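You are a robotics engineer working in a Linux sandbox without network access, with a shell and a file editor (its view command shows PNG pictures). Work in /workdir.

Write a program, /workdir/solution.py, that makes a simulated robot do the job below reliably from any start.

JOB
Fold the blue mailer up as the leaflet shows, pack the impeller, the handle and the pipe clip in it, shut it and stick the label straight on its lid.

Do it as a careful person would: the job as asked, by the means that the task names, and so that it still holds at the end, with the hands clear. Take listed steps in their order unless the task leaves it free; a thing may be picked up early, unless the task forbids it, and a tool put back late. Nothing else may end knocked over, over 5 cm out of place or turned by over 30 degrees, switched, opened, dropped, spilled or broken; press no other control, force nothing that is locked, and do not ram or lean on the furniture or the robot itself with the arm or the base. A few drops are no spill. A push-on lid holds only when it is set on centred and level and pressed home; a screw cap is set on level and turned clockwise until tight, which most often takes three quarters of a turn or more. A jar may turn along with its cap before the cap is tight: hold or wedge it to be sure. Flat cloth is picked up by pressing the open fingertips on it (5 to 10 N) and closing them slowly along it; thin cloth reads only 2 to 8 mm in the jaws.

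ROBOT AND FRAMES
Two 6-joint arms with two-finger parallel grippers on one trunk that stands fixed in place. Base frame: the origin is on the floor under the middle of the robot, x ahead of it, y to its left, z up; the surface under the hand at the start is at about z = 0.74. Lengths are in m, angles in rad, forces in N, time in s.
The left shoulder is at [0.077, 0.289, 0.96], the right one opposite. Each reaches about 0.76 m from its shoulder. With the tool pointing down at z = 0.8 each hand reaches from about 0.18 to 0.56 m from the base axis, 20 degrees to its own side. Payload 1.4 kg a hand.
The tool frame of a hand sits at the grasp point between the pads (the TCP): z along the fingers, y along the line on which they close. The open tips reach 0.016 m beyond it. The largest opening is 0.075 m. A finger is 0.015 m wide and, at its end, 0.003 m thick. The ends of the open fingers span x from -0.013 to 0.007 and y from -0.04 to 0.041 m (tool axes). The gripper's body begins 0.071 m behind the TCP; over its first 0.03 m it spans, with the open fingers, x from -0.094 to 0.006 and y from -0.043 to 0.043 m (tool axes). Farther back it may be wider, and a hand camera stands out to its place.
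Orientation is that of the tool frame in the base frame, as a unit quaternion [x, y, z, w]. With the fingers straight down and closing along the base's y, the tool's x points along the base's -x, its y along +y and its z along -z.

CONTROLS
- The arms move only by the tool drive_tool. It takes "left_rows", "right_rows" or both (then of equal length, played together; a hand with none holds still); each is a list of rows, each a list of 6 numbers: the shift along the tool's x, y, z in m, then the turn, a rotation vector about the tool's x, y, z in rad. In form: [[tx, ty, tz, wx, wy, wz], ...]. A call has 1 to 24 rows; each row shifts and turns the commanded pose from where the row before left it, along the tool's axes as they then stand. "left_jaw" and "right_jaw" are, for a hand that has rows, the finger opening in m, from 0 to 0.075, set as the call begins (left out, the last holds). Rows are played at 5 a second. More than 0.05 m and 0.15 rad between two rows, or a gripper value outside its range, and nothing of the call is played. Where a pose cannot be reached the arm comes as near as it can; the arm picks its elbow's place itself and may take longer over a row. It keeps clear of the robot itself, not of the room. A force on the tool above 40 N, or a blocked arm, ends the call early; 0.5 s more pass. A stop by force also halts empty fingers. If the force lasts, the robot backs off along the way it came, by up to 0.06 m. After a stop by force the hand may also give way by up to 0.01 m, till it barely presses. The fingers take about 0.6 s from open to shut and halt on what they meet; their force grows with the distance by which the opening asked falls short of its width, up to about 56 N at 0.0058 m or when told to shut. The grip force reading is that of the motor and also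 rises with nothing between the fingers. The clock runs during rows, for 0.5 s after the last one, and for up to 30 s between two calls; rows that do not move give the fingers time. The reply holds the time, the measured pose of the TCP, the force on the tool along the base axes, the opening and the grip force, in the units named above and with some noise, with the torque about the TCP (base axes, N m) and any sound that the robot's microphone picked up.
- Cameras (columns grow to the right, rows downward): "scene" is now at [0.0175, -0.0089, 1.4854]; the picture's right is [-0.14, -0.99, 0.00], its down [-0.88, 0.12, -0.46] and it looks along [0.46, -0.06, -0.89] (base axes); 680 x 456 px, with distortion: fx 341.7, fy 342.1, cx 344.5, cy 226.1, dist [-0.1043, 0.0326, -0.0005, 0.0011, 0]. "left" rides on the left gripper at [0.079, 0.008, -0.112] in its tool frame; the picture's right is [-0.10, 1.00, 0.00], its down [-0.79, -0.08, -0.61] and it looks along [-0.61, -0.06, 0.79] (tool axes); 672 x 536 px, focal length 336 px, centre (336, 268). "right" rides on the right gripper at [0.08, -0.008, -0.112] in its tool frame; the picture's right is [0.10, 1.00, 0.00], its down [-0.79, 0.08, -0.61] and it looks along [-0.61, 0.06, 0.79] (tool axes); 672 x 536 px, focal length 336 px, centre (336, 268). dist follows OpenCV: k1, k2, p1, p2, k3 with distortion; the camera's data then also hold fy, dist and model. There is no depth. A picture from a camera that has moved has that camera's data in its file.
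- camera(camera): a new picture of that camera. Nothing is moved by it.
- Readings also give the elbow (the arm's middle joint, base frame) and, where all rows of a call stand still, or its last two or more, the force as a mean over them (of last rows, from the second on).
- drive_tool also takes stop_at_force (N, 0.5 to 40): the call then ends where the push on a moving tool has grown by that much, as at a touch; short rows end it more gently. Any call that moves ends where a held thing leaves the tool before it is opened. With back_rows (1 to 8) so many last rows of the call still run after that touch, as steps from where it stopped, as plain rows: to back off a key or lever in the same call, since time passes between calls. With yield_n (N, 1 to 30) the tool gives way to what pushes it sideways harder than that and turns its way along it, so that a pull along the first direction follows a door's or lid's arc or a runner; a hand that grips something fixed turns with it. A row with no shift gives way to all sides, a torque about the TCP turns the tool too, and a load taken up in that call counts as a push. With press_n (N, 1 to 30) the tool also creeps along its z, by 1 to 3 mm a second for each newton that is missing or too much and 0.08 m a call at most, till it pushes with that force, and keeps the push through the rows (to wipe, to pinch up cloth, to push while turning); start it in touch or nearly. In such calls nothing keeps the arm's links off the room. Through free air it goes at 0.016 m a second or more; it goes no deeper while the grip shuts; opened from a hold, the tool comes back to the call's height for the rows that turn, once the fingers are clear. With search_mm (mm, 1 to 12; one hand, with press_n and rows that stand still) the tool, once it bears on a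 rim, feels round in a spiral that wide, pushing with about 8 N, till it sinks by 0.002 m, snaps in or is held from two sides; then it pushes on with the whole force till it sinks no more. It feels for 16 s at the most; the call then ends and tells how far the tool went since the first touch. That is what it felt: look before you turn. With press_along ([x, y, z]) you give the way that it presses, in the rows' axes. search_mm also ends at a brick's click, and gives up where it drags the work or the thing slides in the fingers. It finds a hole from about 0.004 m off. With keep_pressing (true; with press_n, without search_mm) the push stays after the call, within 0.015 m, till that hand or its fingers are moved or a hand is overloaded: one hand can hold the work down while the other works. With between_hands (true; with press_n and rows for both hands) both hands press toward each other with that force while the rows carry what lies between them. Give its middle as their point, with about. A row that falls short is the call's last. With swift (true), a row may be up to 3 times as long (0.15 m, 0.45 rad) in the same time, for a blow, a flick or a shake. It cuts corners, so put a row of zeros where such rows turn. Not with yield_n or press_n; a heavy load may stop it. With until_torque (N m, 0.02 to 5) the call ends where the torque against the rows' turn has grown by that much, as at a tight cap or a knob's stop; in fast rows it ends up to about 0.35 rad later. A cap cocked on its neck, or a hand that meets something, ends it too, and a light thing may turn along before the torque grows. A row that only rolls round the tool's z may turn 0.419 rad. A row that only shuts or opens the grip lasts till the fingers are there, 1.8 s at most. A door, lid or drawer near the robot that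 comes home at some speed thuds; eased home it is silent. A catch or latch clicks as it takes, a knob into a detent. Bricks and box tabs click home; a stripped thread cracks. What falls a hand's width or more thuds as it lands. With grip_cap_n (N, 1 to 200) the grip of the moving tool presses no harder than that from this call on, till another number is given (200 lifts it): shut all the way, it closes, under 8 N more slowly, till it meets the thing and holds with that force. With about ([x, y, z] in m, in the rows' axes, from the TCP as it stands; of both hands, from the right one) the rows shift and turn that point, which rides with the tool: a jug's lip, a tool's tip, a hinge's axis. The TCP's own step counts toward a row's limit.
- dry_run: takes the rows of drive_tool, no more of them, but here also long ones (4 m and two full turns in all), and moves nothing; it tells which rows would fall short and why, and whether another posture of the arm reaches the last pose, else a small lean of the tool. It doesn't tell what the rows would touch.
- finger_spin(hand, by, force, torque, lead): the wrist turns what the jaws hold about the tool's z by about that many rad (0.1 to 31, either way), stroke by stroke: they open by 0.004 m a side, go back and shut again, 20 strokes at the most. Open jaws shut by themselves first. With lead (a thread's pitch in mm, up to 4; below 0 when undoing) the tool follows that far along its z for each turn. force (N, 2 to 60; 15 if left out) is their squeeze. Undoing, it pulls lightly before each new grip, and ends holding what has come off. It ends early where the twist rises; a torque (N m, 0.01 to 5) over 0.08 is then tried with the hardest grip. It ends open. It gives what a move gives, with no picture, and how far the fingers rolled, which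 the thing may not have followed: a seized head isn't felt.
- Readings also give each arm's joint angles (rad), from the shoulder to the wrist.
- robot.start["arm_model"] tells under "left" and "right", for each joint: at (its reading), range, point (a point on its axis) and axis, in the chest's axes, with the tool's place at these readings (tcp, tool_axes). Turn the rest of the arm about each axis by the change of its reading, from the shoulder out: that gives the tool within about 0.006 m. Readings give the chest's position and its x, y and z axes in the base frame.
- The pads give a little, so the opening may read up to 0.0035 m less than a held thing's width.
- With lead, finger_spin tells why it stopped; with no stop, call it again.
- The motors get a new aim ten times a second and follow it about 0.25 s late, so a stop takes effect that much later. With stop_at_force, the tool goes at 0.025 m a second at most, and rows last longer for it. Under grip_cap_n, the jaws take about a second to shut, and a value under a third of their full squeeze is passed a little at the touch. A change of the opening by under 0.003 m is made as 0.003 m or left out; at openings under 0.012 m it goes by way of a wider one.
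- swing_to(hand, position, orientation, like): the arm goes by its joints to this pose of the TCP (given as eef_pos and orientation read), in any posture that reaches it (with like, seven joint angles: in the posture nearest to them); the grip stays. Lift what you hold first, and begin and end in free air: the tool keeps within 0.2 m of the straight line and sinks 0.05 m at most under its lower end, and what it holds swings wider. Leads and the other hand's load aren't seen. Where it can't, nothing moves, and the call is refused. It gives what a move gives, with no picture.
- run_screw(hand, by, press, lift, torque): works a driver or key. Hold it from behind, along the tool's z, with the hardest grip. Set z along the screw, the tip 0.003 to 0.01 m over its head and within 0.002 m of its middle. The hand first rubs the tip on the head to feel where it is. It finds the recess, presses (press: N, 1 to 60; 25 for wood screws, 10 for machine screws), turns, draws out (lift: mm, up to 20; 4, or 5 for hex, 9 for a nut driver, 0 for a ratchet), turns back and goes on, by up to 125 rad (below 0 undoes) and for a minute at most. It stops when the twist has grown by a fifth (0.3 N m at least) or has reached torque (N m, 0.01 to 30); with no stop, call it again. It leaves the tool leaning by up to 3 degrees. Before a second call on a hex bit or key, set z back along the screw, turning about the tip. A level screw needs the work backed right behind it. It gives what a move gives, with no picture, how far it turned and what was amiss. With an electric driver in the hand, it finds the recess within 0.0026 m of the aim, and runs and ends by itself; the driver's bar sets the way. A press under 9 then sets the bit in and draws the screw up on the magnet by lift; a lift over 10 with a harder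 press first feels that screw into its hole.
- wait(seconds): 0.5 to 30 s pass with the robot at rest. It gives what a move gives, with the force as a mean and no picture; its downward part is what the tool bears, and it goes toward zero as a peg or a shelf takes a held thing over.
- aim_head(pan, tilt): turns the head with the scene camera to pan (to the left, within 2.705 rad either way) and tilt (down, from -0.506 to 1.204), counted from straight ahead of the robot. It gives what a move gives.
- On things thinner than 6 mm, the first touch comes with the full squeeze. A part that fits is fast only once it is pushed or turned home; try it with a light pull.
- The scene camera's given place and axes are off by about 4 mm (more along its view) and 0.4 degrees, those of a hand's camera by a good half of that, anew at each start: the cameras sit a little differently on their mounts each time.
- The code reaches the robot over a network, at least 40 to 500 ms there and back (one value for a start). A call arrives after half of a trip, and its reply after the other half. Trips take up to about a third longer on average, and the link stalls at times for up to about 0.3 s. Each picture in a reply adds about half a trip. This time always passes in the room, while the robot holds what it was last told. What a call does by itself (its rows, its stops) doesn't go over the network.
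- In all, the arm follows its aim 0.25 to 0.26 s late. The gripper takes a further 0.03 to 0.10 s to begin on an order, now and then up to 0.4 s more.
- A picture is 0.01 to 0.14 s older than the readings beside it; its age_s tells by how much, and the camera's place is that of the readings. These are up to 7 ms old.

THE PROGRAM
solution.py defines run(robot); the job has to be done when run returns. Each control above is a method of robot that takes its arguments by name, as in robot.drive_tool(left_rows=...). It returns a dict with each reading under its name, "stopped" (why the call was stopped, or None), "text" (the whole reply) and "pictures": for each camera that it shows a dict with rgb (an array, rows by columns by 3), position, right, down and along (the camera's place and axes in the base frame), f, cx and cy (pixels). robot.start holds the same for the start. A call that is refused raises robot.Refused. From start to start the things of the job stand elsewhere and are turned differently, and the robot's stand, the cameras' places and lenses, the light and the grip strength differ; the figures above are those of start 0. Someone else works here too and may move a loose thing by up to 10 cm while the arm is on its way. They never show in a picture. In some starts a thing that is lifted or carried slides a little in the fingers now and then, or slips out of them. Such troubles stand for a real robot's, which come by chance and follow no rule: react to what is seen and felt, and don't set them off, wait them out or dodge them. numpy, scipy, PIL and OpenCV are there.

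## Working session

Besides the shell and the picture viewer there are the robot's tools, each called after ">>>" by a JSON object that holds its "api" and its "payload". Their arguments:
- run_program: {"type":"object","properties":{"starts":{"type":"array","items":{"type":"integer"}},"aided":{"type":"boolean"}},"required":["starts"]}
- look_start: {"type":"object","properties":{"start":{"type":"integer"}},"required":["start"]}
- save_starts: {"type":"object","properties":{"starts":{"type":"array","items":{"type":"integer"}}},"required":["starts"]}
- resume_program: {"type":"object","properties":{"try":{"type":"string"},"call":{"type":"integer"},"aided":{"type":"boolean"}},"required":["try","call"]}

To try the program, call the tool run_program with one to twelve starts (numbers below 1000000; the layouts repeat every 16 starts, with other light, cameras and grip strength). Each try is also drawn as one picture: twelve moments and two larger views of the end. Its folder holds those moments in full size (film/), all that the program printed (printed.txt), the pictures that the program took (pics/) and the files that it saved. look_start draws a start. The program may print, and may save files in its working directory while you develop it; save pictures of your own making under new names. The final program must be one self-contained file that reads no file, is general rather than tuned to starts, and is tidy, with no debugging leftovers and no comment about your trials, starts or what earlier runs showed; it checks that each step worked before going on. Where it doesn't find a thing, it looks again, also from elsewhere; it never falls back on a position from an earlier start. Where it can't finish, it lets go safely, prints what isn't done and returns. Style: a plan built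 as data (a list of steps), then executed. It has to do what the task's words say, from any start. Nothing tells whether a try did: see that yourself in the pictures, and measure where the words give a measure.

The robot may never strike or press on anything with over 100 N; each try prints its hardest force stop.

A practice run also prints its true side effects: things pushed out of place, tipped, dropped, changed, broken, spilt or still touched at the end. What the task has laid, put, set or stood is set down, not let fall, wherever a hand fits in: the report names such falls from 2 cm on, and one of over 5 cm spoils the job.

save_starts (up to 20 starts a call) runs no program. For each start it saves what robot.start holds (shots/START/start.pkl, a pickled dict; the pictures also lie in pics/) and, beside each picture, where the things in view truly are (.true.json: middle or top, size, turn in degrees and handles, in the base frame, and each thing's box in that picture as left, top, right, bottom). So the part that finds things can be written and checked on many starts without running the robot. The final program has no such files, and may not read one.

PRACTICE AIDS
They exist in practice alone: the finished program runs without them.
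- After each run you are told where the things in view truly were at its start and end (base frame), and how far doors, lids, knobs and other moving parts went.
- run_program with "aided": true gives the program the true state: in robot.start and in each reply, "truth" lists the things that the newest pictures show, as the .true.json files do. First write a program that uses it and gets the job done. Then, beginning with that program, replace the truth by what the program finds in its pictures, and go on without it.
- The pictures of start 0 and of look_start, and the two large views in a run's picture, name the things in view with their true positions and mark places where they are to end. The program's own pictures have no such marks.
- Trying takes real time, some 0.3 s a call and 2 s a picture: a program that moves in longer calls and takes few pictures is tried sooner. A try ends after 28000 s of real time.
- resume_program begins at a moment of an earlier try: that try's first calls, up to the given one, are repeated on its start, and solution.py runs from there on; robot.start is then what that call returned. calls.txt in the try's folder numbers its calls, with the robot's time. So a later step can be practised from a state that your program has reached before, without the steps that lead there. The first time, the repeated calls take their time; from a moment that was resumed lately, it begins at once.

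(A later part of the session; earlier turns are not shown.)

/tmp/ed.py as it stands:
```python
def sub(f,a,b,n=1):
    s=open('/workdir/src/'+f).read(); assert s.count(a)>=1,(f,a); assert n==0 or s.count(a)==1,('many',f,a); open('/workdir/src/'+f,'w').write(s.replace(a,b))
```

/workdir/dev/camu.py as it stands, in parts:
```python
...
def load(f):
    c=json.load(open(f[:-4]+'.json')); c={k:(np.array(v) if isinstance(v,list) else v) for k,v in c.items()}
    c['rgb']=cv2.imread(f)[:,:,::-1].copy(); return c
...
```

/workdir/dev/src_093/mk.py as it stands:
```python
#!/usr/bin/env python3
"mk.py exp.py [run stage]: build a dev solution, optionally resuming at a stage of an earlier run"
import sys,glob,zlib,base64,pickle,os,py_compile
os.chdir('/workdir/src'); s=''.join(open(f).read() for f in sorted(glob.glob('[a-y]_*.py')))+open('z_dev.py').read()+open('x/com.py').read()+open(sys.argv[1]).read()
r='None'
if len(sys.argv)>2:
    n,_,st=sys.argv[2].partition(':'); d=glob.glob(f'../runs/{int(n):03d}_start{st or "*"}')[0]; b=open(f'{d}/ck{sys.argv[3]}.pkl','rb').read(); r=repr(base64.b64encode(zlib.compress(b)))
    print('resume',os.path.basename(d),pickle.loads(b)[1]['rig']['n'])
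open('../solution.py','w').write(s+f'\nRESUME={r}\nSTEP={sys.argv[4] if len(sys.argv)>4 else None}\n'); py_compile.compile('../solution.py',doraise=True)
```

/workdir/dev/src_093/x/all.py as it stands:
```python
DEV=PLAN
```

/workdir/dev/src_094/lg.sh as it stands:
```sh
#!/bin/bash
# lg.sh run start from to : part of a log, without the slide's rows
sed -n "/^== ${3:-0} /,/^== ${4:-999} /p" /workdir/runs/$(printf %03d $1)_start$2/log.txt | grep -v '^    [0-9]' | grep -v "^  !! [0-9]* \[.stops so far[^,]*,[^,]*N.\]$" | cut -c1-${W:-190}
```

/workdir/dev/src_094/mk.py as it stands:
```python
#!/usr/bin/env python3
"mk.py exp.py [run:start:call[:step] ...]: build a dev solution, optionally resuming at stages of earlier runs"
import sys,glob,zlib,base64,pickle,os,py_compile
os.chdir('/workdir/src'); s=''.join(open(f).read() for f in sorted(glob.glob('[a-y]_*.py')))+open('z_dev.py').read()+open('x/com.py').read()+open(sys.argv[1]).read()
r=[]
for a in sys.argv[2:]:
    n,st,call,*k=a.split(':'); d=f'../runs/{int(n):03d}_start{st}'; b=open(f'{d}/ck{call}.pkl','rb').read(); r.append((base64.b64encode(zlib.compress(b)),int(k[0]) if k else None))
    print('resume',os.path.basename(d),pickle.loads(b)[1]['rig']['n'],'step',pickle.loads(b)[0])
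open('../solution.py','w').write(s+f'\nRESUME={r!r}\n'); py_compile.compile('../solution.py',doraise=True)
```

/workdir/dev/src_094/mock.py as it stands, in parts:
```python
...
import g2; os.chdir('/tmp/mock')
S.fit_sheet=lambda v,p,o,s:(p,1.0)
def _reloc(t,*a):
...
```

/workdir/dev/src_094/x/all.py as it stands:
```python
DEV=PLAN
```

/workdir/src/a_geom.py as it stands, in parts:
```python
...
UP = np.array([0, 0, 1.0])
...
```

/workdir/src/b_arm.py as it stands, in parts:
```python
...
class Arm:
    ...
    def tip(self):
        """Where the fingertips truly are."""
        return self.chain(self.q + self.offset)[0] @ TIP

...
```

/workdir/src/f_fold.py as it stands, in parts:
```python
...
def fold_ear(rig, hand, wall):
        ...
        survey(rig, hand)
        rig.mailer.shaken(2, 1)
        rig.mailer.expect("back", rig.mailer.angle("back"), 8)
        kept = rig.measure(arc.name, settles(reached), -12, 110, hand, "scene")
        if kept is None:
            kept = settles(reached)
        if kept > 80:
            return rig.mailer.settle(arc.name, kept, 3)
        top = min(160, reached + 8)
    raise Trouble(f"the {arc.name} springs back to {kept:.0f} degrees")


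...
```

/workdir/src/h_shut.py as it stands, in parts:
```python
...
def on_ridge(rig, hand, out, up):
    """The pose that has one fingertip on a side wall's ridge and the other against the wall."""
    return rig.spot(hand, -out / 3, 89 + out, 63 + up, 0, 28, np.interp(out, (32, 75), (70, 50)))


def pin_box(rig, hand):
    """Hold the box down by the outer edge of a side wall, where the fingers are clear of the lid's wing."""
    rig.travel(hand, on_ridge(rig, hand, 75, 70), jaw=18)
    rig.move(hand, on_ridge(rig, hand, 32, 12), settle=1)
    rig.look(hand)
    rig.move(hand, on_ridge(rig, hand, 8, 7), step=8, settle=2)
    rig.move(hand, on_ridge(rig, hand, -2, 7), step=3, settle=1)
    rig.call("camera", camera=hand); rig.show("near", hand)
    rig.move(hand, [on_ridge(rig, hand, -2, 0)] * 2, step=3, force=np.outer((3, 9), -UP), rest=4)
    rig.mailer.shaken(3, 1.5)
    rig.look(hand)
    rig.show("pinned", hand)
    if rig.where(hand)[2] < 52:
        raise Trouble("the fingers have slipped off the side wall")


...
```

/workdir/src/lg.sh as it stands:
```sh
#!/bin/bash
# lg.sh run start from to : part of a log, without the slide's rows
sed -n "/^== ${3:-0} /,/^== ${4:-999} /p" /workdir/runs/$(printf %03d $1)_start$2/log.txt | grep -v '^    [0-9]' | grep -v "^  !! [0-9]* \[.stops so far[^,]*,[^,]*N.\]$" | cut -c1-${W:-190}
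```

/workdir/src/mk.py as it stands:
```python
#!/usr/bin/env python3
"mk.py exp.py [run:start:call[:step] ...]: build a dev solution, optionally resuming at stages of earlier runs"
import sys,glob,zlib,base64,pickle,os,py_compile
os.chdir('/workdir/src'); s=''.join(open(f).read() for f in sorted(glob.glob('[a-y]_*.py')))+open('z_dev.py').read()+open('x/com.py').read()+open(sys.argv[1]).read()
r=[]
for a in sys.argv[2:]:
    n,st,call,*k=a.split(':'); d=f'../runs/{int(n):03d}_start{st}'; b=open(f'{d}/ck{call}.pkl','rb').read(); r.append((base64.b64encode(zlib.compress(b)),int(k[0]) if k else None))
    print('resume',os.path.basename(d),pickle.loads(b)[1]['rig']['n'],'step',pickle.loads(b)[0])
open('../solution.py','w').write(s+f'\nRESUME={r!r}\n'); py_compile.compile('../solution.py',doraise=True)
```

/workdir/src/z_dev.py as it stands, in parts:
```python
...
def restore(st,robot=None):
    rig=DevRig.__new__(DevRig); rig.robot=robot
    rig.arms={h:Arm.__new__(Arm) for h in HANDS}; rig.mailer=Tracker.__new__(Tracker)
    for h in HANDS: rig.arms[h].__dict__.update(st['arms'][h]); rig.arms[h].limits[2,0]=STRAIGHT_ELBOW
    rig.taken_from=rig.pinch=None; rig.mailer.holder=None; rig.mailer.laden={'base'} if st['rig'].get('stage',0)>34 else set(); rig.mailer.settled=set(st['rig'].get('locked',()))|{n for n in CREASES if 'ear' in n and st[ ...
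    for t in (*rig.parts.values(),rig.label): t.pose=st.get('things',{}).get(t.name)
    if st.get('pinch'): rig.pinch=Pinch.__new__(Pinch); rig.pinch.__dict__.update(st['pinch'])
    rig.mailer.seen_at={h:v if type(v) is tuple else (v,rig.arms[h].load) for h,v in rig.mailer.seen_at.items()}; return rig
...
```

```bash
cd /workdir/src; ls ../runs | tail -2; W=170 ./lg.sh 98 104 46 54 | grep -v ^dab | head -70
```

```text
097_start98
098_start104
== 46 carry_box right 0.395 0.02 30 @668 t=1416
carried #671 r:[-19.7 -88.3  47.9] F[-1  0 12] j9.1/37 box(390,27,31) e(-1,-6,-1) ri=90
== 47 let_wall_go right @671 t=1420
== 48 pin_box right @674 t=1428
near #684 r:[  2.8 -88.6  70.2] F[ 3 -2 -2] j18.0/0 box(383,24,28) e(0,-8,-1) lid=0 rt=90
pinned #686 r:[  2.9 -92.9  61.3] F[-2 -1 10] j18.7/4 box(383,24,28) e(-0,-6,-1) 
== 49 shut_lid left @686 t=1444
lead 3 64 [ 0.1 -2.6  0.7] #694 l:[ 47.1   4.6 181.4] F[ 5 -4  1] j72.0/0 box(383,24,28) e(-2,-4,-0) back=90 lid=4 tuck=64
lead 8 76 [ 0.8 -4.4  0.7] #696 l:[ 32.3   3.9 169.7] F[ 6 -4  3] j72.0/0 lid=9 tuck=72
lead 13 88 [ 2.5 -5.7  0.6] #698 l:[ 21.1   4.  155.6] F[ 5 -4  3] j72.0/0 lid=14 tuck=84
lead 18 100 [ 4.2 -5.3 -0. ] #700 l:[ 14.1   0.9 142. ] F[1 0 4] j72.0/1 lid=16 tuck=96
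close 104 [ 4.8 -5.2 -0.2] #702 l:[ 11.9   0.4 141.1] F[ 3 -2  3] j59.3/0 tuck=104
close 114 [ 5.2 -4.8 -1.2] #704 l:[ 14.2  -0.3 139.4] F[ 3 -4  3] j52.8/1 box(382,24,29) e(-1,-4,-1) tuck=112
close 125 [ 4.7 -4.5 -2. ] #706 l:[ 18.9  -1.1 136.2] F[ 3 -3  3] j43.2/1 box(381,23,29) e(-0,-3,-1) lid=12 tuck=128
roof 27 125 seen 22 127+-1.6 [ 2.  -5.4 -2.3] #708 l:[ 14.2  -0.9 128.3] F[ 4 -3  2] j43.7/1 box(378,22,31) e(3,-2,-3) tuck=134
roof 36 125 seen 29 126+-1.9 [-1.2 -6.4 -3.9] #710 l:[  7.6  -0.6 122.8] F[ 3 -4  2] j43.7/2 box(378,22,31) e(2,-4,-3) lid=21
roof 44 125 seen 31 135+-1.0 [-4.2 -6.5 -6.5] #712 l:[  4.1  -1.8 116. ] F[ 3 -2  3] j43.7/3 box(378,22,31) e(-2,-5,-1) lid=29
roof 51 125 seen 40 134+-2.3 [-6.  -5.9 -8.9] #714 l:[ -2.6  -1.8 107.6] F[1 0 6] j43.9/3 lid=37
roof 58 125 seen 52 122+-1.2 [ -6.4  -4.4 -10.2] #716 l:[-9.2 -1.8 96.9] F[0 1 6] j43.9/2 lid=49
roof 64 125 seen 62 126+-2.8 [ -5.6  -2.4 -10.3] #718 l:[-13.6  -1.1  86.9] F[0 1 6] j43.9/3 lid=59 tuck=132
down [-4.8 -0.6 -8.7] #720 l:[-17.8  -0.6  84.2] F[0 1 1] j44.6/3 lid=67 tuck=126
down [-5.   0.2 -5.9] #722 l:[-24.7   0.5  79.6] F[-1  3  3] j59.8/0 lid=74 tuck=102
down [-6.3 -0.3 -4.1] #724 l:[-30.7   2.1  75.4] F[0 1 3] j73.9/1 lid=78 tuck=100
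down [-7.4 -0.5 -4.6] #726 l:[-32.4   1.7  72.6] F[1 0 5] j73.9/1 lid=82 tuck=97
down [-8.4 -0.4 -5.7] #728 l:[-33.1   1.4  66.3] F[1 1 6] j73.9/0 lid=88 tuck=91
down [-9.3 -0.3 -5.5] #730 l:[-33.2   1.4  63.7] F[ 1 -1  5] j73.9/1 lid=91 tuck=88
  measure lid likely 89 -> 87.2+-0.5 true 91.2 #735 
shut 87 90 #735 
== 50 unpin_box right @735 t=1518
== 51 take_label @739 t=1527
back #742 box(377,23,31) e(1,-8,-1) 
pinch 7.5 corner 1 rise 45 30 z [10.  0.  0.] x [ 0. 10. -0.] #743 
  label 0.99 [-5.7 -4.2  4.9] [ 0.1 -0.2 -0.2] #745 
  label 0.89 [-1.8 -1.2  0.5] [-0.1  0.1 -0. ] #748 
peel [-1.6  0.4  5.4] L[-315. -443.   91.] yaw-6 t2 z[0.814, 0.848] f[0.363, -0.502, 0.777] #753 r:[-353.2 -402.4  103.2] F[-2  4  0] j0.0/59 
peel [-1.4  1.5  4.7] L[-315. -445.  100.] yaw-6 t31 z[0.814, 0.865] f[0.363, -0.502, 0.777] #755 r:[-353.2 -407.6  120.5] F[-3 -1 -2] j0.0/59 
peel [1.5 2.7 4.7] L[-319. -453.  111.] yaw-6 t42 z[0.815, 0.887] f[0.363, -0.502, 0.777] #757 r:[-350.8 -414.3  144. ] F[-2 -4 -1] j0.0/59 
peel [2.6 1.9 2.3] L[-329. -459.  140.] yaw-11 t54 z[0.841, 0.919] f[0.363, -0.502, 0.777] #759 r:[-350.7 -418.3  174.7] F[-3 -4  0] j0.0/59 
  label 0.14 [-0.1 10.  -1.6] [-0.2  0.1  0.7] #760 
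== 52 lay_label @760 t=1558
  look762 right 85/192 jump 26 agree 0.79
EXC 52 @763 the mailer has been moved ['lay_label', 'look', 'look']
Trouble in laying the label on the lid: the mailer has been moved.
stock front90/? back90/91.1 lid89/90.9 tuck86/? lo89/89.6 lt89/89.5 li89/? lfe89/? lbe89/? lw93/92.2 ro90/? rt90/? ri90/? rfe89/? rbe89/? rw95/? #769 box(346,64,35) e(1,-
stroke left 9 [-0.   0.  69.5] [ 2.6  0.  -9.7] to [394.9  20.2] 34 #769 
  end [ 2.5 -3.8 -0.1] #781 
shoved #785 box(399,22,35) e(0,-7,-0) 
== 51 take_label @785 t=1611
== 52 lay_label @785 t=1611
  miss 1.02 [5.  0.3 1.7] 0.5 [ 0.4 29.8  0.6] L[ 13. -20.  94.] yaw-2 t29 z[0.811, 0.857] f[0.363, -0.502, 0.777] #791 box(399,22,36) e(0,-7,-1) 
  miss 1.00 [ 0.4 -0.   1.8] 0.0 [ 0.6 28.2  0.2] L[  8. -20.  93.] yaw-2 t28 z[0.811, 0.856] f[0.363, -0.502, 0.777] #795 
  miss 0.94 [-0.3 -0.1  1.7] -0.2 [ 0.3 13.6 -0.2] L[  4. -20.  86.] yaw-1 t15 z[0.811, 0.841] f[0.363, -0.502, 0.777] #798 
hold #804 l:[25.6  7.6 70.1] F[ 1  0 18] j0.0/45 box(398,22,36) e(1,-7,-1) 
out L[  0. -20.  73.] yaw-1 t8 z[0.809, 0.817] f[0.363, -0.502, 0.777] #807 r:[-68.3  27.9 115.6] F[ 2 -1 -3] j12.0/0 l:[25.6  7.5 70.1] F[ 0  1 19] j0.0/45 
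== 53 press_label @814 t=1667
  miss 1.00 [-2.4 -0.   2. ] -0.8 [-0.1 -1.6 -0.8] L[  0. -20.  69.] yaw-1 t2 z[0.807, 0.811] f[0.363, -0.502, 0.777] #816 box(398,22,36) e(2,-7,-1) 
  miss 1.00 [-2.4  0.5  2.2] -0.6 [-0.2 -1.5 -0.6] L[  0. -20.  69.] yaw-1 t2 z[0.807, 0.811] f[0.363, -0.502, 0.777] #857 box(398,22,36) e(3,-7,-1) 
The mailer is folded, packed, shut and labelled.
END 53 859
```

```bash
cd /workdir/src; ./sh.py 98:104 4 0.6 686 700p 706p 710 714 718 722p 735 && echo ok
```

```text
ok
```

View /tmp/m.png

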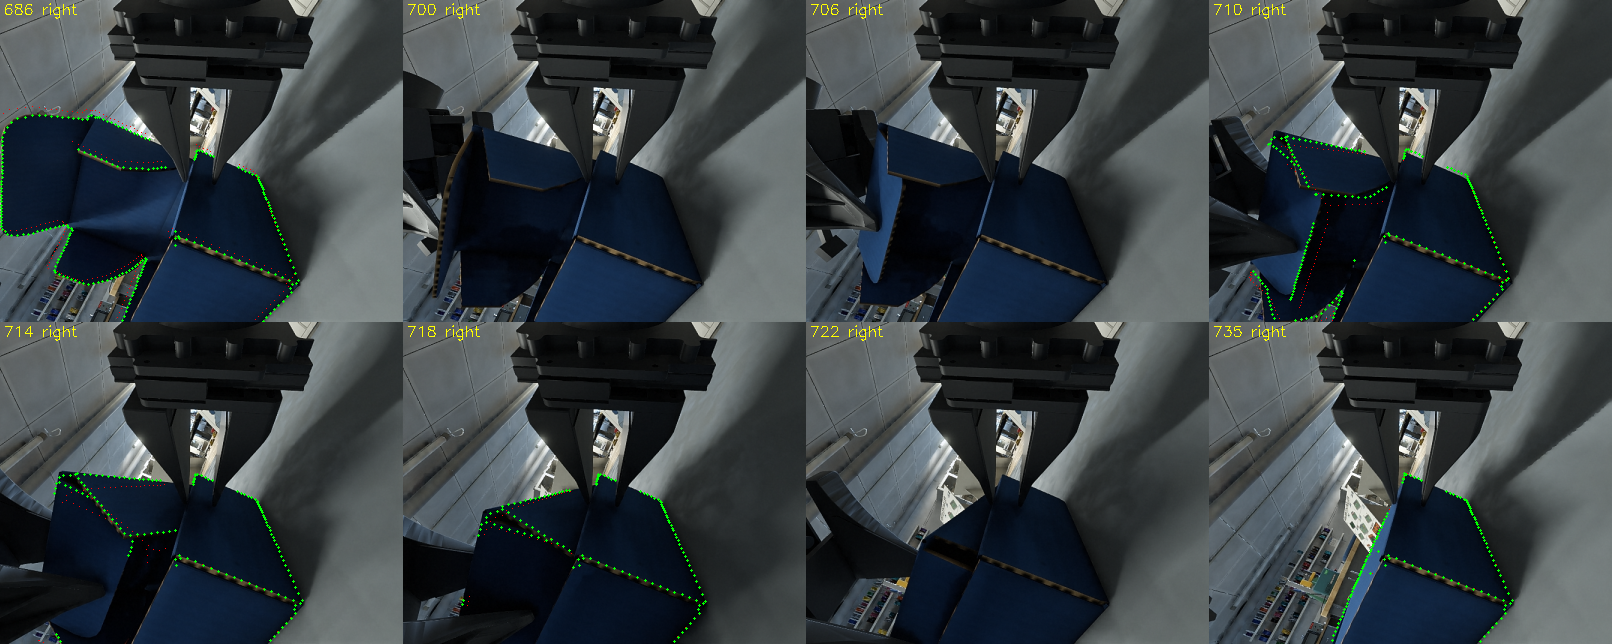

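```bash
cd /workdir/src; W=190 ./lg.sh 97 106 13 17 | head -48; echo; W=190 ./lg.sh 97 110 13 17 | head -30
```

```text
== 13 hold_front right @278 t=663
held #287 r:[-57.4 -24.3  41.3] F[-3 -1 10] j2.3/60 box(434,74,-1) e(-5,5,1) back=65 front=83
== 14 right_back left @287 t=678
  arc 103 now 103 b-1 shift[-0.5 -0.  -2.3] #296 l:[ 25.1  58.2 200.5] F[-1  0 -3] j0.0/43 back=100
  measure back likely 86 -> 85.0+-0.7 true 84.3 #299 back=84
== 15 fold_ear left back @299 t=708
  arc 59 now 37 b-9 shift[-25.  -25.   -8.5] #319 l:[ 45.2 110.2  23.6] F[8 9 0] j0.0/43 box(432,72,0) e(-5,6,0) back=96 front=85 lbe=26
  measure left back ear likely 15 -> 11.6+-0.7 true 12.1 #324 back=84 lbe=12
  arc 45 now 44 b0 shift[-0.   0.6  0.4] #334 l:[ 37.3 116.2  23.6] F[ 4  2 -3] j0.0/43 lbe=45
  measure left back ear likely 19 -> 26.5+-0.5 true 26.9 #339 lbe=27
  arc 52 now 51 b-1 shift[3.3 0.9 0.7] #348 l:[ 35.  112.5  24.2] F[ 4  2 -2] j0.0/44 lbe=52
  measure left back ear likely 24 -> 29.5+-0.5 true 29.1 #353 back=82 lbe=29
EXC 15 @353 the left back ear springs back to 30 degrees ['fold_ear']
Trouble in folding the left side wall: the left back ear springs back to 30 degrees.
  look365 left 114/191 jump 3 agree 0.96
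stock front62/? back73/? lid6/? tuck2/0.9 lo8/0.0 lt-1/0.4 li-2/0.0 lfe-1/-0.0 lbe30/29.1 lw5/5.6 ro8/? rt-3/? ri-4/? rfe1/? rbe-6/? rw1/? #371 box(442,69,2) e(-11,5,1) 
== 10 step_back @371 t=903
back #374 
== 11 move_on @374 t=906
== 12 raise_front right @374 t=906
== 13 hold_front right @374 t=906
  look384 scene 183/308 jump 5 agree 0.93
held #384 r:[-52.  -22.2  43.3] F[-3 -2 11] j2.5/60 box(443,72,1) e(-10,5,1) back=79 front=82
== 14 right_back left @384 t=925
  arc 103 now 103 b1 shift[-4.3 -2.6 -8.8] #393 l:[ 26.7  59.  201.9] F[4 2 0] j0.0/43 back=95 lid=11
  measure back likely 86 -> 80.6+-0.9 true 84.6 #396 back=85 lid=1
== 15 fold_ear left back @396 t=956
  arc 148 now 149 b-1 shift[-4.3 -2.3 -2.9] #409 l:[36.6 57.  25.3] F[-4  2  3] j0.0/44 back=71 lbe=134
  measure left back ear likely 86 -> 79.1+-0.6 true 80.0 #414 lbe=80
  arc 157 now 158 b-0 shift[-3.2 -2.7 -2.3] #425 l:[45.9 53.3 27.2] F[-3  0  3] j0.0/44 back=68 lbe=148
  measure left back ear likely 91 -> 87.9+-0.7 true 89.0 #430 box(444,72,1) e(-11,6,1) lbe=89
== 16 fold_ear left front @430 t=1047
  arc 148 now 151 b-0 shift[1.5 2.3 0.2] #444 l:[-30.5  55.9  34.8] F[-3  0  1] j0.0/44 lfe=142
  measure left front ear likely 87 -> 87.4+-1.3 true 85.1 #449 lfe=85
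== 17 right_back left @449 t=1092

== 13 hold_front right @280 t=563
held #289 r:[-58.3 -27.   40.5] F[-2  1 10] j2.4/50 box(412,83,3) e(9,-5,-2) front=84
== 14 right_back left @289 t=575
  arc 103 now 103 b-1 shift[0.2 0.1 1.3] #298 l:[ 26.   58.3 200. ] F[ 0  0 -2] j0.0/36 back=99
  measure back likely 86 -> 84.9+-0.9 true 84.5 #301 back=84
== 15 fold_ear left back @301 t=601
  arc 77 now 60 b-13 shift[-25.  -21.6 -12.5] #316 l:[ 39.5 100.9  25.6] F[ 7 10 -1] j0.0/36 box(407,79,3,t1) e(12,-5,-1) back=101 front=86 lbe=22 lo=-2 lt=2
  measure left back ear likely 29 -> 9.5+-0.7 true 9.3 #321 box(405,78,4) e(14,-5,-3) back=84 lbe=9
  arc 68 now 67 b-0 shift[-2.1 -0.7  0.1] #333 l:[ 26.9 104.9  24.2] F[ 3  2 -2] j0.0/36 lbe=53 lo=-0
  measure left back ear likely 34 -> 29.5+-0.6 true 29.1 #338 box(405,78,4) e(16,-6,-3) lbe=29
  arc 75 now 74 b-1 shift[-1.4 -0.1 -1.2] #349 l:[ 25.6 100.5  25. ] F[ 3  2 -2] j0.0/36 lbe=61
  measure left back ear likely 39 -> None true 34.4 #355 box(405,78,4) e(13,-6,-2) lbe=34
EXC 15 @355 the left back ear springs back to 39 degrees ['fold_ear']
Trouble in folding the left side wall: the left back ear springs back to 39 degrees.
  look367 left 80/141 jump 4 agree 0.96
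stock front63/? back76/? lid6/? tuck2/1.1 lo8/-0.0 lt-2/1.1 li-2/0.0 lfe-3/0.0 lbe52/34.4 lw10/6.8 ro8/? rt-3/? ri-4/? rfe1/? rbe-6/? rw1/? #373 box(419,78,5) e(7,-8,-1) 
== 10 step_back @373 t=769
back #376 
== 11 move_on @376 t=771
== 12 raise_front right @376 t=771
== 13 hold_front right @376 t=771
  look379 right 68/114 jump 1 agree 0.98
held #386 r:[-58.5 -25.4  40.5] F[-1 -1 10] j2.4/50 box(415,81,5) e(12,-8,-1) back=80 front=84
== 14 right_back left @386 t=788
  arc 103 now 102 b1 shift[-0.4 -1.3 -2.6] #394 l:[ 27.7  58.7 202.5] F[ 1  0 -3] j0.0/36 box(415,81,5,t1) e(12,-7,-1) back=94 lid=6
  measure back likely 86 -> 83.4+-1.1 true 84.8 #397 box(415,81,5) e(12,-7,-1) back=85 lid=1
== 15 fold_ear left back @397 t=812
  arc 148 now 148 b1 shift[-0.9 -0.2 -0.1] #409 l:[33.3 55.9 24. ] F[-3  2  3] j0.0/36 back=71 lbe=137
  measure left back ear likely 85 -> 80.6+-0.6 true 81.5 #414 lbe=82
== 16 fold_ear left front @414 t=850
```

```bash
cd /workdir/runs; grep -H -E "EXC|!!" 097_start*/log.txt | grep -v -E "heard|EXC 49|left the tool" | cut -c10-210 | head -60
```

```text
106/log.txt:EXC 15 @353 the left back ear springs back to 30 degrees ['fold_ear']
106/log.txt:  !! 499 ['stopped in row 2 (left hand): the force on the tool passed its limit at 40 N (the readings are from after the stop); the commanded pose is now the measured one']
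109/log.txt:EXC 3 @59 the fingers have missed the pipe clip ['clear_away', 'shelve', 'pick_up']
110/log.txt:EXC 15 @355 the left back ear springs back to 39 degrees ['fold_ear']
111/log.txt:  !! 124 ['stopped in row 16 (right hand): the arm was blocked; the commanded pose is now the measured one']
111/log.txt:EXC 5 @125 the move was cut short: stopped in row 16 (right hand): the arm was blocked; the commanded pose is now the mea ['lay_out', 'shove', 'stroke']
97/log.txt:EXC 37 @530 the fingers have missed the pipe clip ['pack', 'pick_up']
97/log.txt:EXC 52 @952 the label doesn't lie straight on the lid ['press_label']
97/log.txt:EXC 52 @1007 the label doesn't lie straight on the lid ['press_label']
```

```bash
cd /workdir/src; W=190 ./lg.sh 97 111 5 6 | head -30; echo; W=190 ./lg.sh 97 109 3 4 | head -20; echo;  W=190 ./lg.sh 97 97 37 38 | head -24; cat g_parts.py
```

```text
== 5 lay_out @70 t=136
stroke right 9 [30.  0.  3.] [ 5.   0.  -8.7] to [439.3  49.1] -171 #70 
  look72 right 148/194 jump 25 agree 1.00
  end [-0.4  1.7  0.1] #85 
shoved #89 box(469,25,190) e(5,5,-360) 
stroke left 3 [ -69. -205.    0.] [ 1.3 -2.2 -9.7] to [389.5  24.6] -136 #89 
  look91 left 172/191 jump 18 agree 0.98
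  end [-0.5 -1.8  0.6] #105 
shoved #109 box(394,16,224) e(4,4,-360) 
stroke right 3 [ 69. 205.   0.] [ 2.2 -1.3 -9.7] to [408.6  61.8] -119 #109 
  end [-0.5  3.3 16.2] #121 
  !! 124 ['stopped in row 16 (right hand): the arm was blocked; the commanded pose is now the measured one']
EXC 5 @125 the move was cut short: stopped in row 16 (right hand): the arm was blocked; the commanded pose is now the mea ['lay_out', 'shove', 'stroke']
Trouble in raising the back wall: the move was cut short: stopped in row 16 (right hand): the arm was blocked; the commanded pose is now the measured one.
stock front0/? back0/? lid-0/? tuck-1/0.0 lo-0/? lt0/? li0/? lfe-1/? lbe0/? lw-1/0.0 ro-1/0.0 rt1/-0.0 ri1/0.0 rfe-1/0.0 rbe-1/? rw-0/? #128 box(383,49,237) e(5,4,-360) 
stroke right 3 [ 69. 205.   0.] [ 4.3 -2.5 -8.7] to [390.2  81.6] -112 #128 
  end [3.4 7.4 0.2] #140 
shoved #144 box(386,69,246) e(5,5,-360) 
stroke right 3 [ 69. 205.   0.] [ 5.   0.  -8.7] to [388.1 102.8] -103 #144 
  end [-5.   2.7 -0.5] #156 
shoved #160 box(382,87,254) e(5,5,-359) 
stroke left 3 [ 69. 205.   0.] [ 4.3 -2.5 -8.7] to [320.3 194.8] -55 #160 
  end [ 2.5 -1.  -0.2] #176 
shoved #180 box(315,177,-55) e(5,4,0) 
stroke left 3 [256.  -89.6   0. ] [ 2.6  0.  -9.7] to [325.5 185.7] -49 #180 
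  end [-3.5 -1.6 -0. ] #191 
shoved #195 box(318,177,-53) e(4,4,0) 
stroke left 3 [-83. 154.   0.] [ 1.3 -2.2 -9.7] to [273.7 131.7] -37 #195 
  end [ 0.9 -1.1  1.3] #204 
shoved #208 box(283,135,-39) e(4,4,1) 

== 3 clear_away pipe clip @47 t=94
  seen 0.94 [  5.8 -21.7] 3 T[589. 167. 748.] y-139 t0 e[12.6 -9.4] #50 
  seen 0.93 [-0.7 -0.2] 0 T[589. 167. 748.] y-139 t0 e[11.9 -9.6] #53 
  gripped [ 8.8 -4.   8.3] j0.0/6 T[588. 181. 748.] y-132 t0  #59 
EXC 3 @59 the fingers have missed the pipe clip ['clear_away', 'shelve', 'pick_up']
Trouble in putting the pipe clip aside: the fingers have missed the pipe clip.
stock front-2/0.0 back0/? lid0/? tuck-1/? lo-1/? lt0/? li0/? lfe0/? lbe-0/? lw1/? ro-0/-0.0 rt0/0.0 ri0/0.0 rfe0/-0.0 rbe-0/? rw-1/? #65 
== 3 clear_away pipe clip @65 t=134
  seen 0.91 [  8.3 -21.7] 3 T[588. 181. 748.] y-132 t0 e[14.6 -9.4] #69 
  seen 0.90 [-1.7  1.8] 2 T[588. 181. 748.] y-132 t0 e[12.9 -7.6] #72 
  gripped [ 2.2 -0.9  7. ] j38.0/17 T[590. 185. 748.] y-128 t0  #78 
  down [1.5 0.3 4.8] j37.8/18 T[537. 422. 749.] y-168 t3  #85 
  shelved 0.92 T[538. 422. 748.] y-168 t0 e[ 8.8 -1.2] #88 
== 4 step_back @88 t=177

== 37 pack pipe clip @515 t=1007
  seen 0.97 [18.3 16.8] 1 T[540. 414. 748.] y-174 t0 e[15.1 10.6] #519 
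  seen 0.97 [ 0.3 -4.2] 0 T[540. 414. 748.] y-174 t0 e[15.4  6.4] #522 
  !! 527 ['stopped in row 1 (left hand): the held thing left the tool; the commanded pose is now the measured one']
  gripped [-0.1 -0.5  4. ] j0.0/38 T[542. 459. 748.] y82 t0  #530 
EXC 37 @530 the fingers have missed the pipe clip ['pack', 'pick_up']
Trouble in packing the pipe clip: the fingers have missed the pipe clip.
stock front88/? back89/? lid2/? tuck1/1.3 lo89/89.6 lt90/91.1 li89/88.3 lfe90/89.5 lbe89/89.5 lw5/6.0 ro89/? rt89/? ri89/? rfe90/? rbe89/? rw0/? #544 box(402,48,-2) e(19,2,0) 
== 37 pack pipe clip @544 t=1072
  seen 0.95 [ 7.8 -1.7] 1 T[542. 459. 748.] y82 t0 e[25.1  1.1] #548 
  gripped [3.8 2.1 7.3] j53.2/19 T[542. 461. 748.] y83 t0  #554 
  look558 left 180/226 jump 2 agree 0.85
  over T[-31.  17.  94.] y90 t10  #558 l:[-24.6  18.6  87.5] F[ 3 -3 -1] j53.2/19 
  down [-0.9  1.5  2.3] j53.2/19 T[-19.  36.  16.] y90 t10  #565 
  packed True 0.69 T[-19.  38.  11.] y89 t0 e[21.6 -0.4] #568 box(402,48,-2) e(19,-1,0) 
== 38 fetch @569 t=1116


# ---------------------------------------------------------------- the parts

class Handling:
    """How the left hand takes a part (mm, degrees, in the part's frame), and where it goes in the mailer."""

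    def __init__(self, at, heading, width, lean, home, tilt, turns):
        self.width, self.lean, self.turns, self.jaw = width, lean, turns, min(75, width + 29)
        self.grips = [pose((0, at * MM, 0), about("z", heading + flip)) for flip in (0, 180)]
        self.round = len(turns) > 3
        self.home = pose(np.multiply(home[:3], MM), about("z", home[3]) @ about("x", tilt)) @ inverse(self.grips[0])


HANDLING = {
    "impeller": Handling(0, 0, 53, 24, (-14, -30, 8, 0), -12, range(0, 360, 30)),
    "handle": Handling(9.5, 0, 11, 20, (41, 0, 13, -90), 27, (0, 25, -25)),
    "pipe clip": Handling(2.5, -90, 41, 24, (-13, 36, 7, 0), 10, (0, 18, -18)),
}
CLEAR_OF_FOLDING = 0.345
SHELF = [(x, y) for y in (0.41, 0.51) for x in (0.44, 0.34, 0.54)]


def on_table(part):
    return pose((*part.pose[:2, 3], TABLE), part.pose[:3, :3])


def outline_of(part, place):
    return carry(place, np.vstack([outline for outline, _ in part.shapes]))


def to_other_parts(rig, part, points):
    others = np.vstack([outline_of(other, on_table(other)) for other in rig.parts.values() if other is not part])
    return cdist(points[:, :2], others[:, :2]).min()


def is_packed(rig, part):
    return np.all(np.abs(carry(inverse(rig.mailer.frame), part.pose[:3, 3])[:2]) < (0.05, 0.075))


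def seen_inside(rig, part):
    """Look down into the open box for a part."""
    for x, y in ((-18, 10), (-10, -25), (-18, 45)):
        rig.move("left", [rig.spot("left", x, y + out, 150, 90, 10, 0) for out in (150 * (rig.where("left")[1] > 150), 0)], jaw=75)
        if part.search(rig.picture("left"), rig.mailer.x[:2], 0.07, 0.45) and is_packed(rig, part):
            return True
    return False


def find_part(rig, part):
    """Look for a part with the head's camera, then with the left hand's from several places."""
    if part.search(rig.picture("scene"), (0.42, 0.15), (0.27, 0.42)):
        return
    if rig.mailer.angle("left outer") > 80 and seen_inside(rig, part):
        return
    for least, x, y in product((part.sure, part.sure - 0.15), (0.26, 0.41), (0.43, 0.18)):
        place = pose((x, y, 0.94), aim("left", 0, 0))
        if rig.room("left", [place], 75, lambda points, k: rig.mailer.distance(points) - 0.02)[-1] > 0:
            rig.travel("left", place, jaw=75)
            if part.search(rig.picture("left"), (x + 0.08, y), 0.15, least):
                return
    raise Trouble(f"the {part.name} is nowhere to be seen")


def carried(start, end, rise):
    """The way of the fingertips with a part between two places. The hand turns by the front."""
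    first, last = (np.arctan2(-m[1, 0], -m[0, 0]) for m in (start, end))
    middle = pose((start + end)[:3, 3] / 2, turn(UP * (last - first) / 2) @ start[:3, :3])
    return [raised(place, rise) for place in (start, middle, end)]


def plan_carry(rig, part, places, leans):
    """The grip on a part, and one of the places for it, that leave the arm most room; or None."""
    how, options = HANDLING[part.name], []

    def room(place, jaw):
        return rig.room("left", [raised(place, 100), place], jaw,
                        lambda points, k: rig.mailer.distance(points) + 0.012 + (k == 0))[-1]

    for grip, lean in product(how.grips, leans):
        grip = grip @ pose(axes=aim("left", 0, lean))
        fingers = np.outer((1, -1), (0, how.jaw / 2 + 3, 0)) * MM
        for yaw in how.turns:
            start = on_table(part) @ pivot(grip[:3, 3], UP * yaw * DEG) @ grip
            tips = carry(start, fingers)
            spare = min(room(start, how.jaw), to_other_parts(rig, part, tips) - 0.003, rig.mailer.distance(tips).min() + 0.003, 0.015)
            cost = 2e-4 * abs(lean - leans[0]) + 0.002 * start[0, 0] + (0 if how.round else 6e-4 * abs(yaw))
            if spare > 0:
                options.append((spare - cost, len(options), start, grip))
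    for *_, start, grip in sorted(options, reverse=True):
        for place in places:
            if room(place @ grip, how.width + 9) > 0:
                return start, place @ grip
    return None


def pick_up(rig, part, plan):
    """Grip the part where it lies now. Returns the fingertips' pose at its new place, or None if it can't go there."""
    how, arm = HANDLING[part.name], rig.arms["left"]
    for _ in range(4):
        chosen, before = plan(), on_table(part)
        if chosen is None:
            return None
        start, end = chosen
        rig.travel("left", raised(start, 100), jaw=how.jaw, settle=1)
        view = rig.picture("left")
        if not (part.search(view, before[:2, 3], 0.03, 0.65) or part.search(view, before[:2, 3], 0.14)):
            part.pose = None
            raise Trouble(f"the {part.name} isn't where it was")
        if how.round:
            part.pose[:3, :3] = before[:3, :3]
        rig.show(f"  seen {part.score:.2f} {(part.pose-before)[:2,3]*1e3} {off_by(on_table(part), before)[1]:.0f} {rig.part(part)}")
        if np.all(np.less(off_by(on_table(part), before), (20, 15))):
            break
    start, part.pose = on_table(part) @ inverse(before) @ start, None
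    rig.move("left", raised(start, 24), step=15, settle=1)
    rig.move("left", [raised(start, 5), start], step=5, force=[(0, 0, 0), -UP], settle=1)
    rig.move("left", start, jaw=0, grip_cap_n=22, force=-UP, rest=9)
    rig.call("camera", camera="left"); rig.show(f"  gripped {(arm.tip-start)[:3,3]*1e3} j{arm.jaw*1e3:.1f}/{arm.squeeze:.0f} {rig.part(part)}")
    if not -6 < arm.jaw / MM - how.width < 15:
        raise Trouble(f"the fingers have missed the {part.name}")
    rig.taken_from = start
    return end


def set_down(rig, end):
    arm = rig.arms["left"]
    rig.move("left", raised(end, 12), step=10, settle=2, loaded=True)
    rig.move("left", [raised(end, 3), raised(end, -1)], step=3, force=[(0, 0, 0), -3 * UP], loaded=True)
    rig.call("camera", camera="left"); rig.show(f"  down {(arm.tip-end)[:3,3]*1e3} j{arm.jaw*1e3:.1f}/{arm.squeeze:.0f} {rig.part(rig.last)}")
    rig.taken_from = None
    rig.move("left", end, jaw=min(75, arm.jaw / MM + 9), grip_cap_n=200, rest=4)


def shelve(rig, name):
    """Set a part down aside, turned the way that suits packing."""
    part, how = rig.parts[name], HANDLING[name]
    places = []
    for (x, y), facing in product(SHELF, (30, 100)):
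        grip = pose((x, y, TABLE), about("z", facing))
        place = grip @ inverse(how.grips[0])
        if to_other_parts(rig, part, outline_of(part, place)) > 0.03:
            if rig.room("left", [raised(grip @ pose(axes=aim("left", 0, how.lean)), up) for up in (100, 0)], how.jaw)[-1] > 0.008:
                places.append(place)
    end = pick_up(rig, part, lambda: plan_carry(rig, part, places, (15, 0, 30, -15)))
    if end is None:
        raise Trouble(f"the left hand can't reach the {name}")
    way = carried(rig.arms["left"].goal, end, 32)
    rig.move("left", way[0], step=8, loaded=True)
    rig.move("left", way[1:], step=22, swing=7, loaded=True)
    set_down(rig, end)
    rig.move("left", raised(end, 100), step=15)
    if not part.search(rig.picture("left"), end[:2, 3], 0.05, 0.6):
        raise Trouble(f"the {name} isn't where it was set down")
    rig.show(f"  shelved {part.score:.2f} {rig.part(part)}")


def clear_away(rig, name):
    part = rig.parts[name]
    if part.pose is None:
        find_part(rig, part)
    if outline_of(part, on_table(part))[:, 1].min() < CLEAR_OF_FOLDING:
        shelve(rig, name)


def pack(rig, name):
    """Set a part down on the mailer's floor."""
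    part, how = rig.parts[name], HANDLING[name]

    def plan():
        return plan_carry(rig, part, [rig.mailer.frame @ how.home], [how.lean])

    if part.pose is None:
        find_part(rig, part)
    if is_packed(rig, part):
        return
    end = pick_up(rig, part, plan)
    if end is None:
        shelve(rig, name)
        end = pick_up(rig, part, plan)
    if end is None:
        raise Trouble(f"the left hand can't take the {name} into the mailer")
    local = inverse(rig.mailer.frame) @ end

    def place(up):
        inward = (local[:3, 3] - (-0.035, 0, 0)) * (1, 1, 0) * np.interp(up, [12, 80], [0, 0.5])
        return raised(rig.mailer.frame @ pose(-inward) @ local, up)

    gate = beside(rig, "left", place(80), -15, 240 - local[1, 3] / MM, 0)
    way = carried(rig.arms["left"].goal, raised(gate, -45), 45)
    rig.move("left", way[0], step=10, loaded=True)
    rig.move("left", [*way[1:], place(80)], step=22, swing=7, settle=1, loaded=True)
    rig.look("left")
    rig.show(f"  over {rig.part(part)}", "left")
    rig.move("left", [place(76), place(38)], step=10, settle=1, loaded=True)
    rig.mailer.laden.add("base")
    set_down(rig, place(0))
    rig.move("left", [place(38), place(90)], step=12)
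    rig.mailer.shaken(4, 2)
    view = rig.picture("left")
    rig.mailer.update(view)
    found = part.search(view, place(0)[:2, 3], 0.04, 0.45) or seen_inside(rig, part)
    rig.show(f"  packed {found} {part.score:.2f} {rig.part(part)}")
    rig.move("left", raised(gate, 20))
    if not (found and is_packed(rig, part)):
        raise Trouble(f"the {name} doesn't show in the box")
```

```bash
cd /workdir/runs/097_start111; sed -n 118,128p calls.txt | cut -c1-220; sed -n '/#109/,/#121/p' log.txt | cut -c1-150; ls film | head -20; cat printed.txt | head; cd /workdir/src; cat > /tmp/t4.py <<'EOF'
import sys,pickle,numpy as np
sys.path.insert(0,'/workdir'); import solution as S
W=sys.stdout.write
import glob
for f in sorted(glob.glob('/workdir/runs/097_start111/look1[012]*.pkl')):
    c,pic,st,_=pickle.load(open(f,'rb')); r=S.restore(st); a=r.arms['right']
    W(f'{f[-7:]} {c} q {np.round(a.q,2).tolist()} tip {np.round(a.tip[:3,3],3).tolist()}\n')
W(str(np.round(a.limits,2).tolist()))
EOF
cd /tmp; python3 t4.py
```

```text
118 237.8 s drive_tool
119 239.5 s drive_tool
120 241.4 s drive_tool
121 244.0 s drive_tool
122 246.9 s drive_tool
123 249.1 s drive_tool
124 253.5 s drive_tool
125 254.6 s drive_tool
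126 255.9 s drive_tool
127 257.2 s drive_tool
128 257.4 s camera
shoved #109 box(394,16,224) e(4,4,-360) 
stroke right 3 [ 69. 205.   0.] [ 2.2 -1.3 -9.7] to [408.6  61.8] -119 #109 
    1 [-8.  -6.7  0.4] [ 1.4  1.4 -3. ] -1.0 #115 box(394,16,224) e(5,4,-360) 
    2 [-1.1 -3.7  1.3] [ 1.6  1.8 -3. ] -0.6 #116 box(396,24,228) e(3,-4,-364) 
    3 [ 2.6 -4.9  1.2] [ 1.4  2.2 -3. ] -0.3 #117 box(397,35,233) e(2,-15,-369) 
    4 [  2.1   7.6 -19.5] [ 0.4  1.3 -3. ] 6.0 #118 box(398,50,240) e(1,-30,-376) 
    4 [ -6.8   3.4 -29.6] [-0.3  0.4 -3. ] 8.5 #119 
    4 [43.8 24.2 51.7] [-1.4 -0.5 -3. ] -8.3 #120 
    4 [-0.5  3.3 16.2] [-0.7 -0.5 -3. ] -4.5 #121 box(386,49,238) e(13,-29,-374) 
00_0s.png
01_80s.png
02_208s.png
03_463s.png
04_602s.png
05_851s.png
06_1002s.png
07_1128s.png
08_1248s.png
09_1572s.png
10_1869s.png
11_2043s.png
EXC 5 @125 the move was cut short: stopped in row 16 (right hand): the arm was blocked; the commanded pose is now the mea ['lay_out', 'shove', 'stroke']
END 52 1007
005.pkl left q [-0.52, -0.22, 1.63, 1.35, 1.48, -0.17] tip [0.3, -0.418, 1.059]
109.pkl scene q [-0.51, -0.2, 1.67, 1.28, 1.48, -0.19] tip [0.3, -0.417, 1.053]
111.pkl right q [0.25, 0.74, 1.36, 0.91, 1.71, 0.71] tip [0.492, -0.173, 0.829]
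128.pkl scene q [-0.51, -0.17, 1.63, 1.31, 1.49, -0.19] tip [0.3, -0.42, 1.054]
[[-2.58, 3.02], [-1.54, 2.06], [0.3, 3.05], [-1.54, 1.54], [0.03, 3.11], [-2.06, 2.06]]
```

```bash
cd /workdir/src; cat > /tmp/e1.py <<'EOF'
import sys; sys.path.insert(0,'/tmp')
from ed import sub
sub('f_fold.py','top = min(160, reached + 8)','top = np.clip(reached + 8, top, 160)')
sub('h_shut.py','on_ridge(rig, hand, -2, 7), step=3','on_ridge(rig, hand, -4, 7), step=3')
sub('h_shut.py','[on_ridge(rig, hand, -2, 0)] * 2, step=3, force=np.outer((3, 9), -UP)','[on_ridge(rig, hand, -5, 0)] * 3, step=3, force=np.outer((3, 7, 11), -UP)')
EOF
python3 /tmp/e1.py; ./mk.py x/all.py; python3 mock.py 1 | tail -4; ./mk.py x/all.py
```

```text
EXC 51 @588 the label has stayed on its feeder ['take_label']
EXC 51 @622 the label has stayed on its feeder ['take_label']
EXC 51 @656 the label has stayed on its feeder ['take_label']
EXC 51 @690 the label has stayed on its feeder ['take_label']
```

```bash
cd /workdir/src; sed -i 's/^S.fit_sheet=lambda v,p,o,s:(p,1.0)/S.fit_sheet=lambda v,p,o,s:(p,float(v.name=="left" or M0.jaw["right"]>0.005))/' mock.py; python3 mock.py 1 | tail -4; ./mk.py x/all.py
```

```text
stroke right 8 [  30. -200.    3.] [ 0.9  1.4 -9.9] to [325.  20.] 0 #72 
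stroke left 8 [ 30. 200.   3.] [ 0.9 -1.4 -9.9] to [420.  75.] 0 #170 
stroke right 8 [  30. -200.    3.] [ 0.9  1.4 -9.9] to [420.  75.] 0 #174 
== 40 fold_tuck right @447 r:bent -6@451-451(32,-48,176)
```

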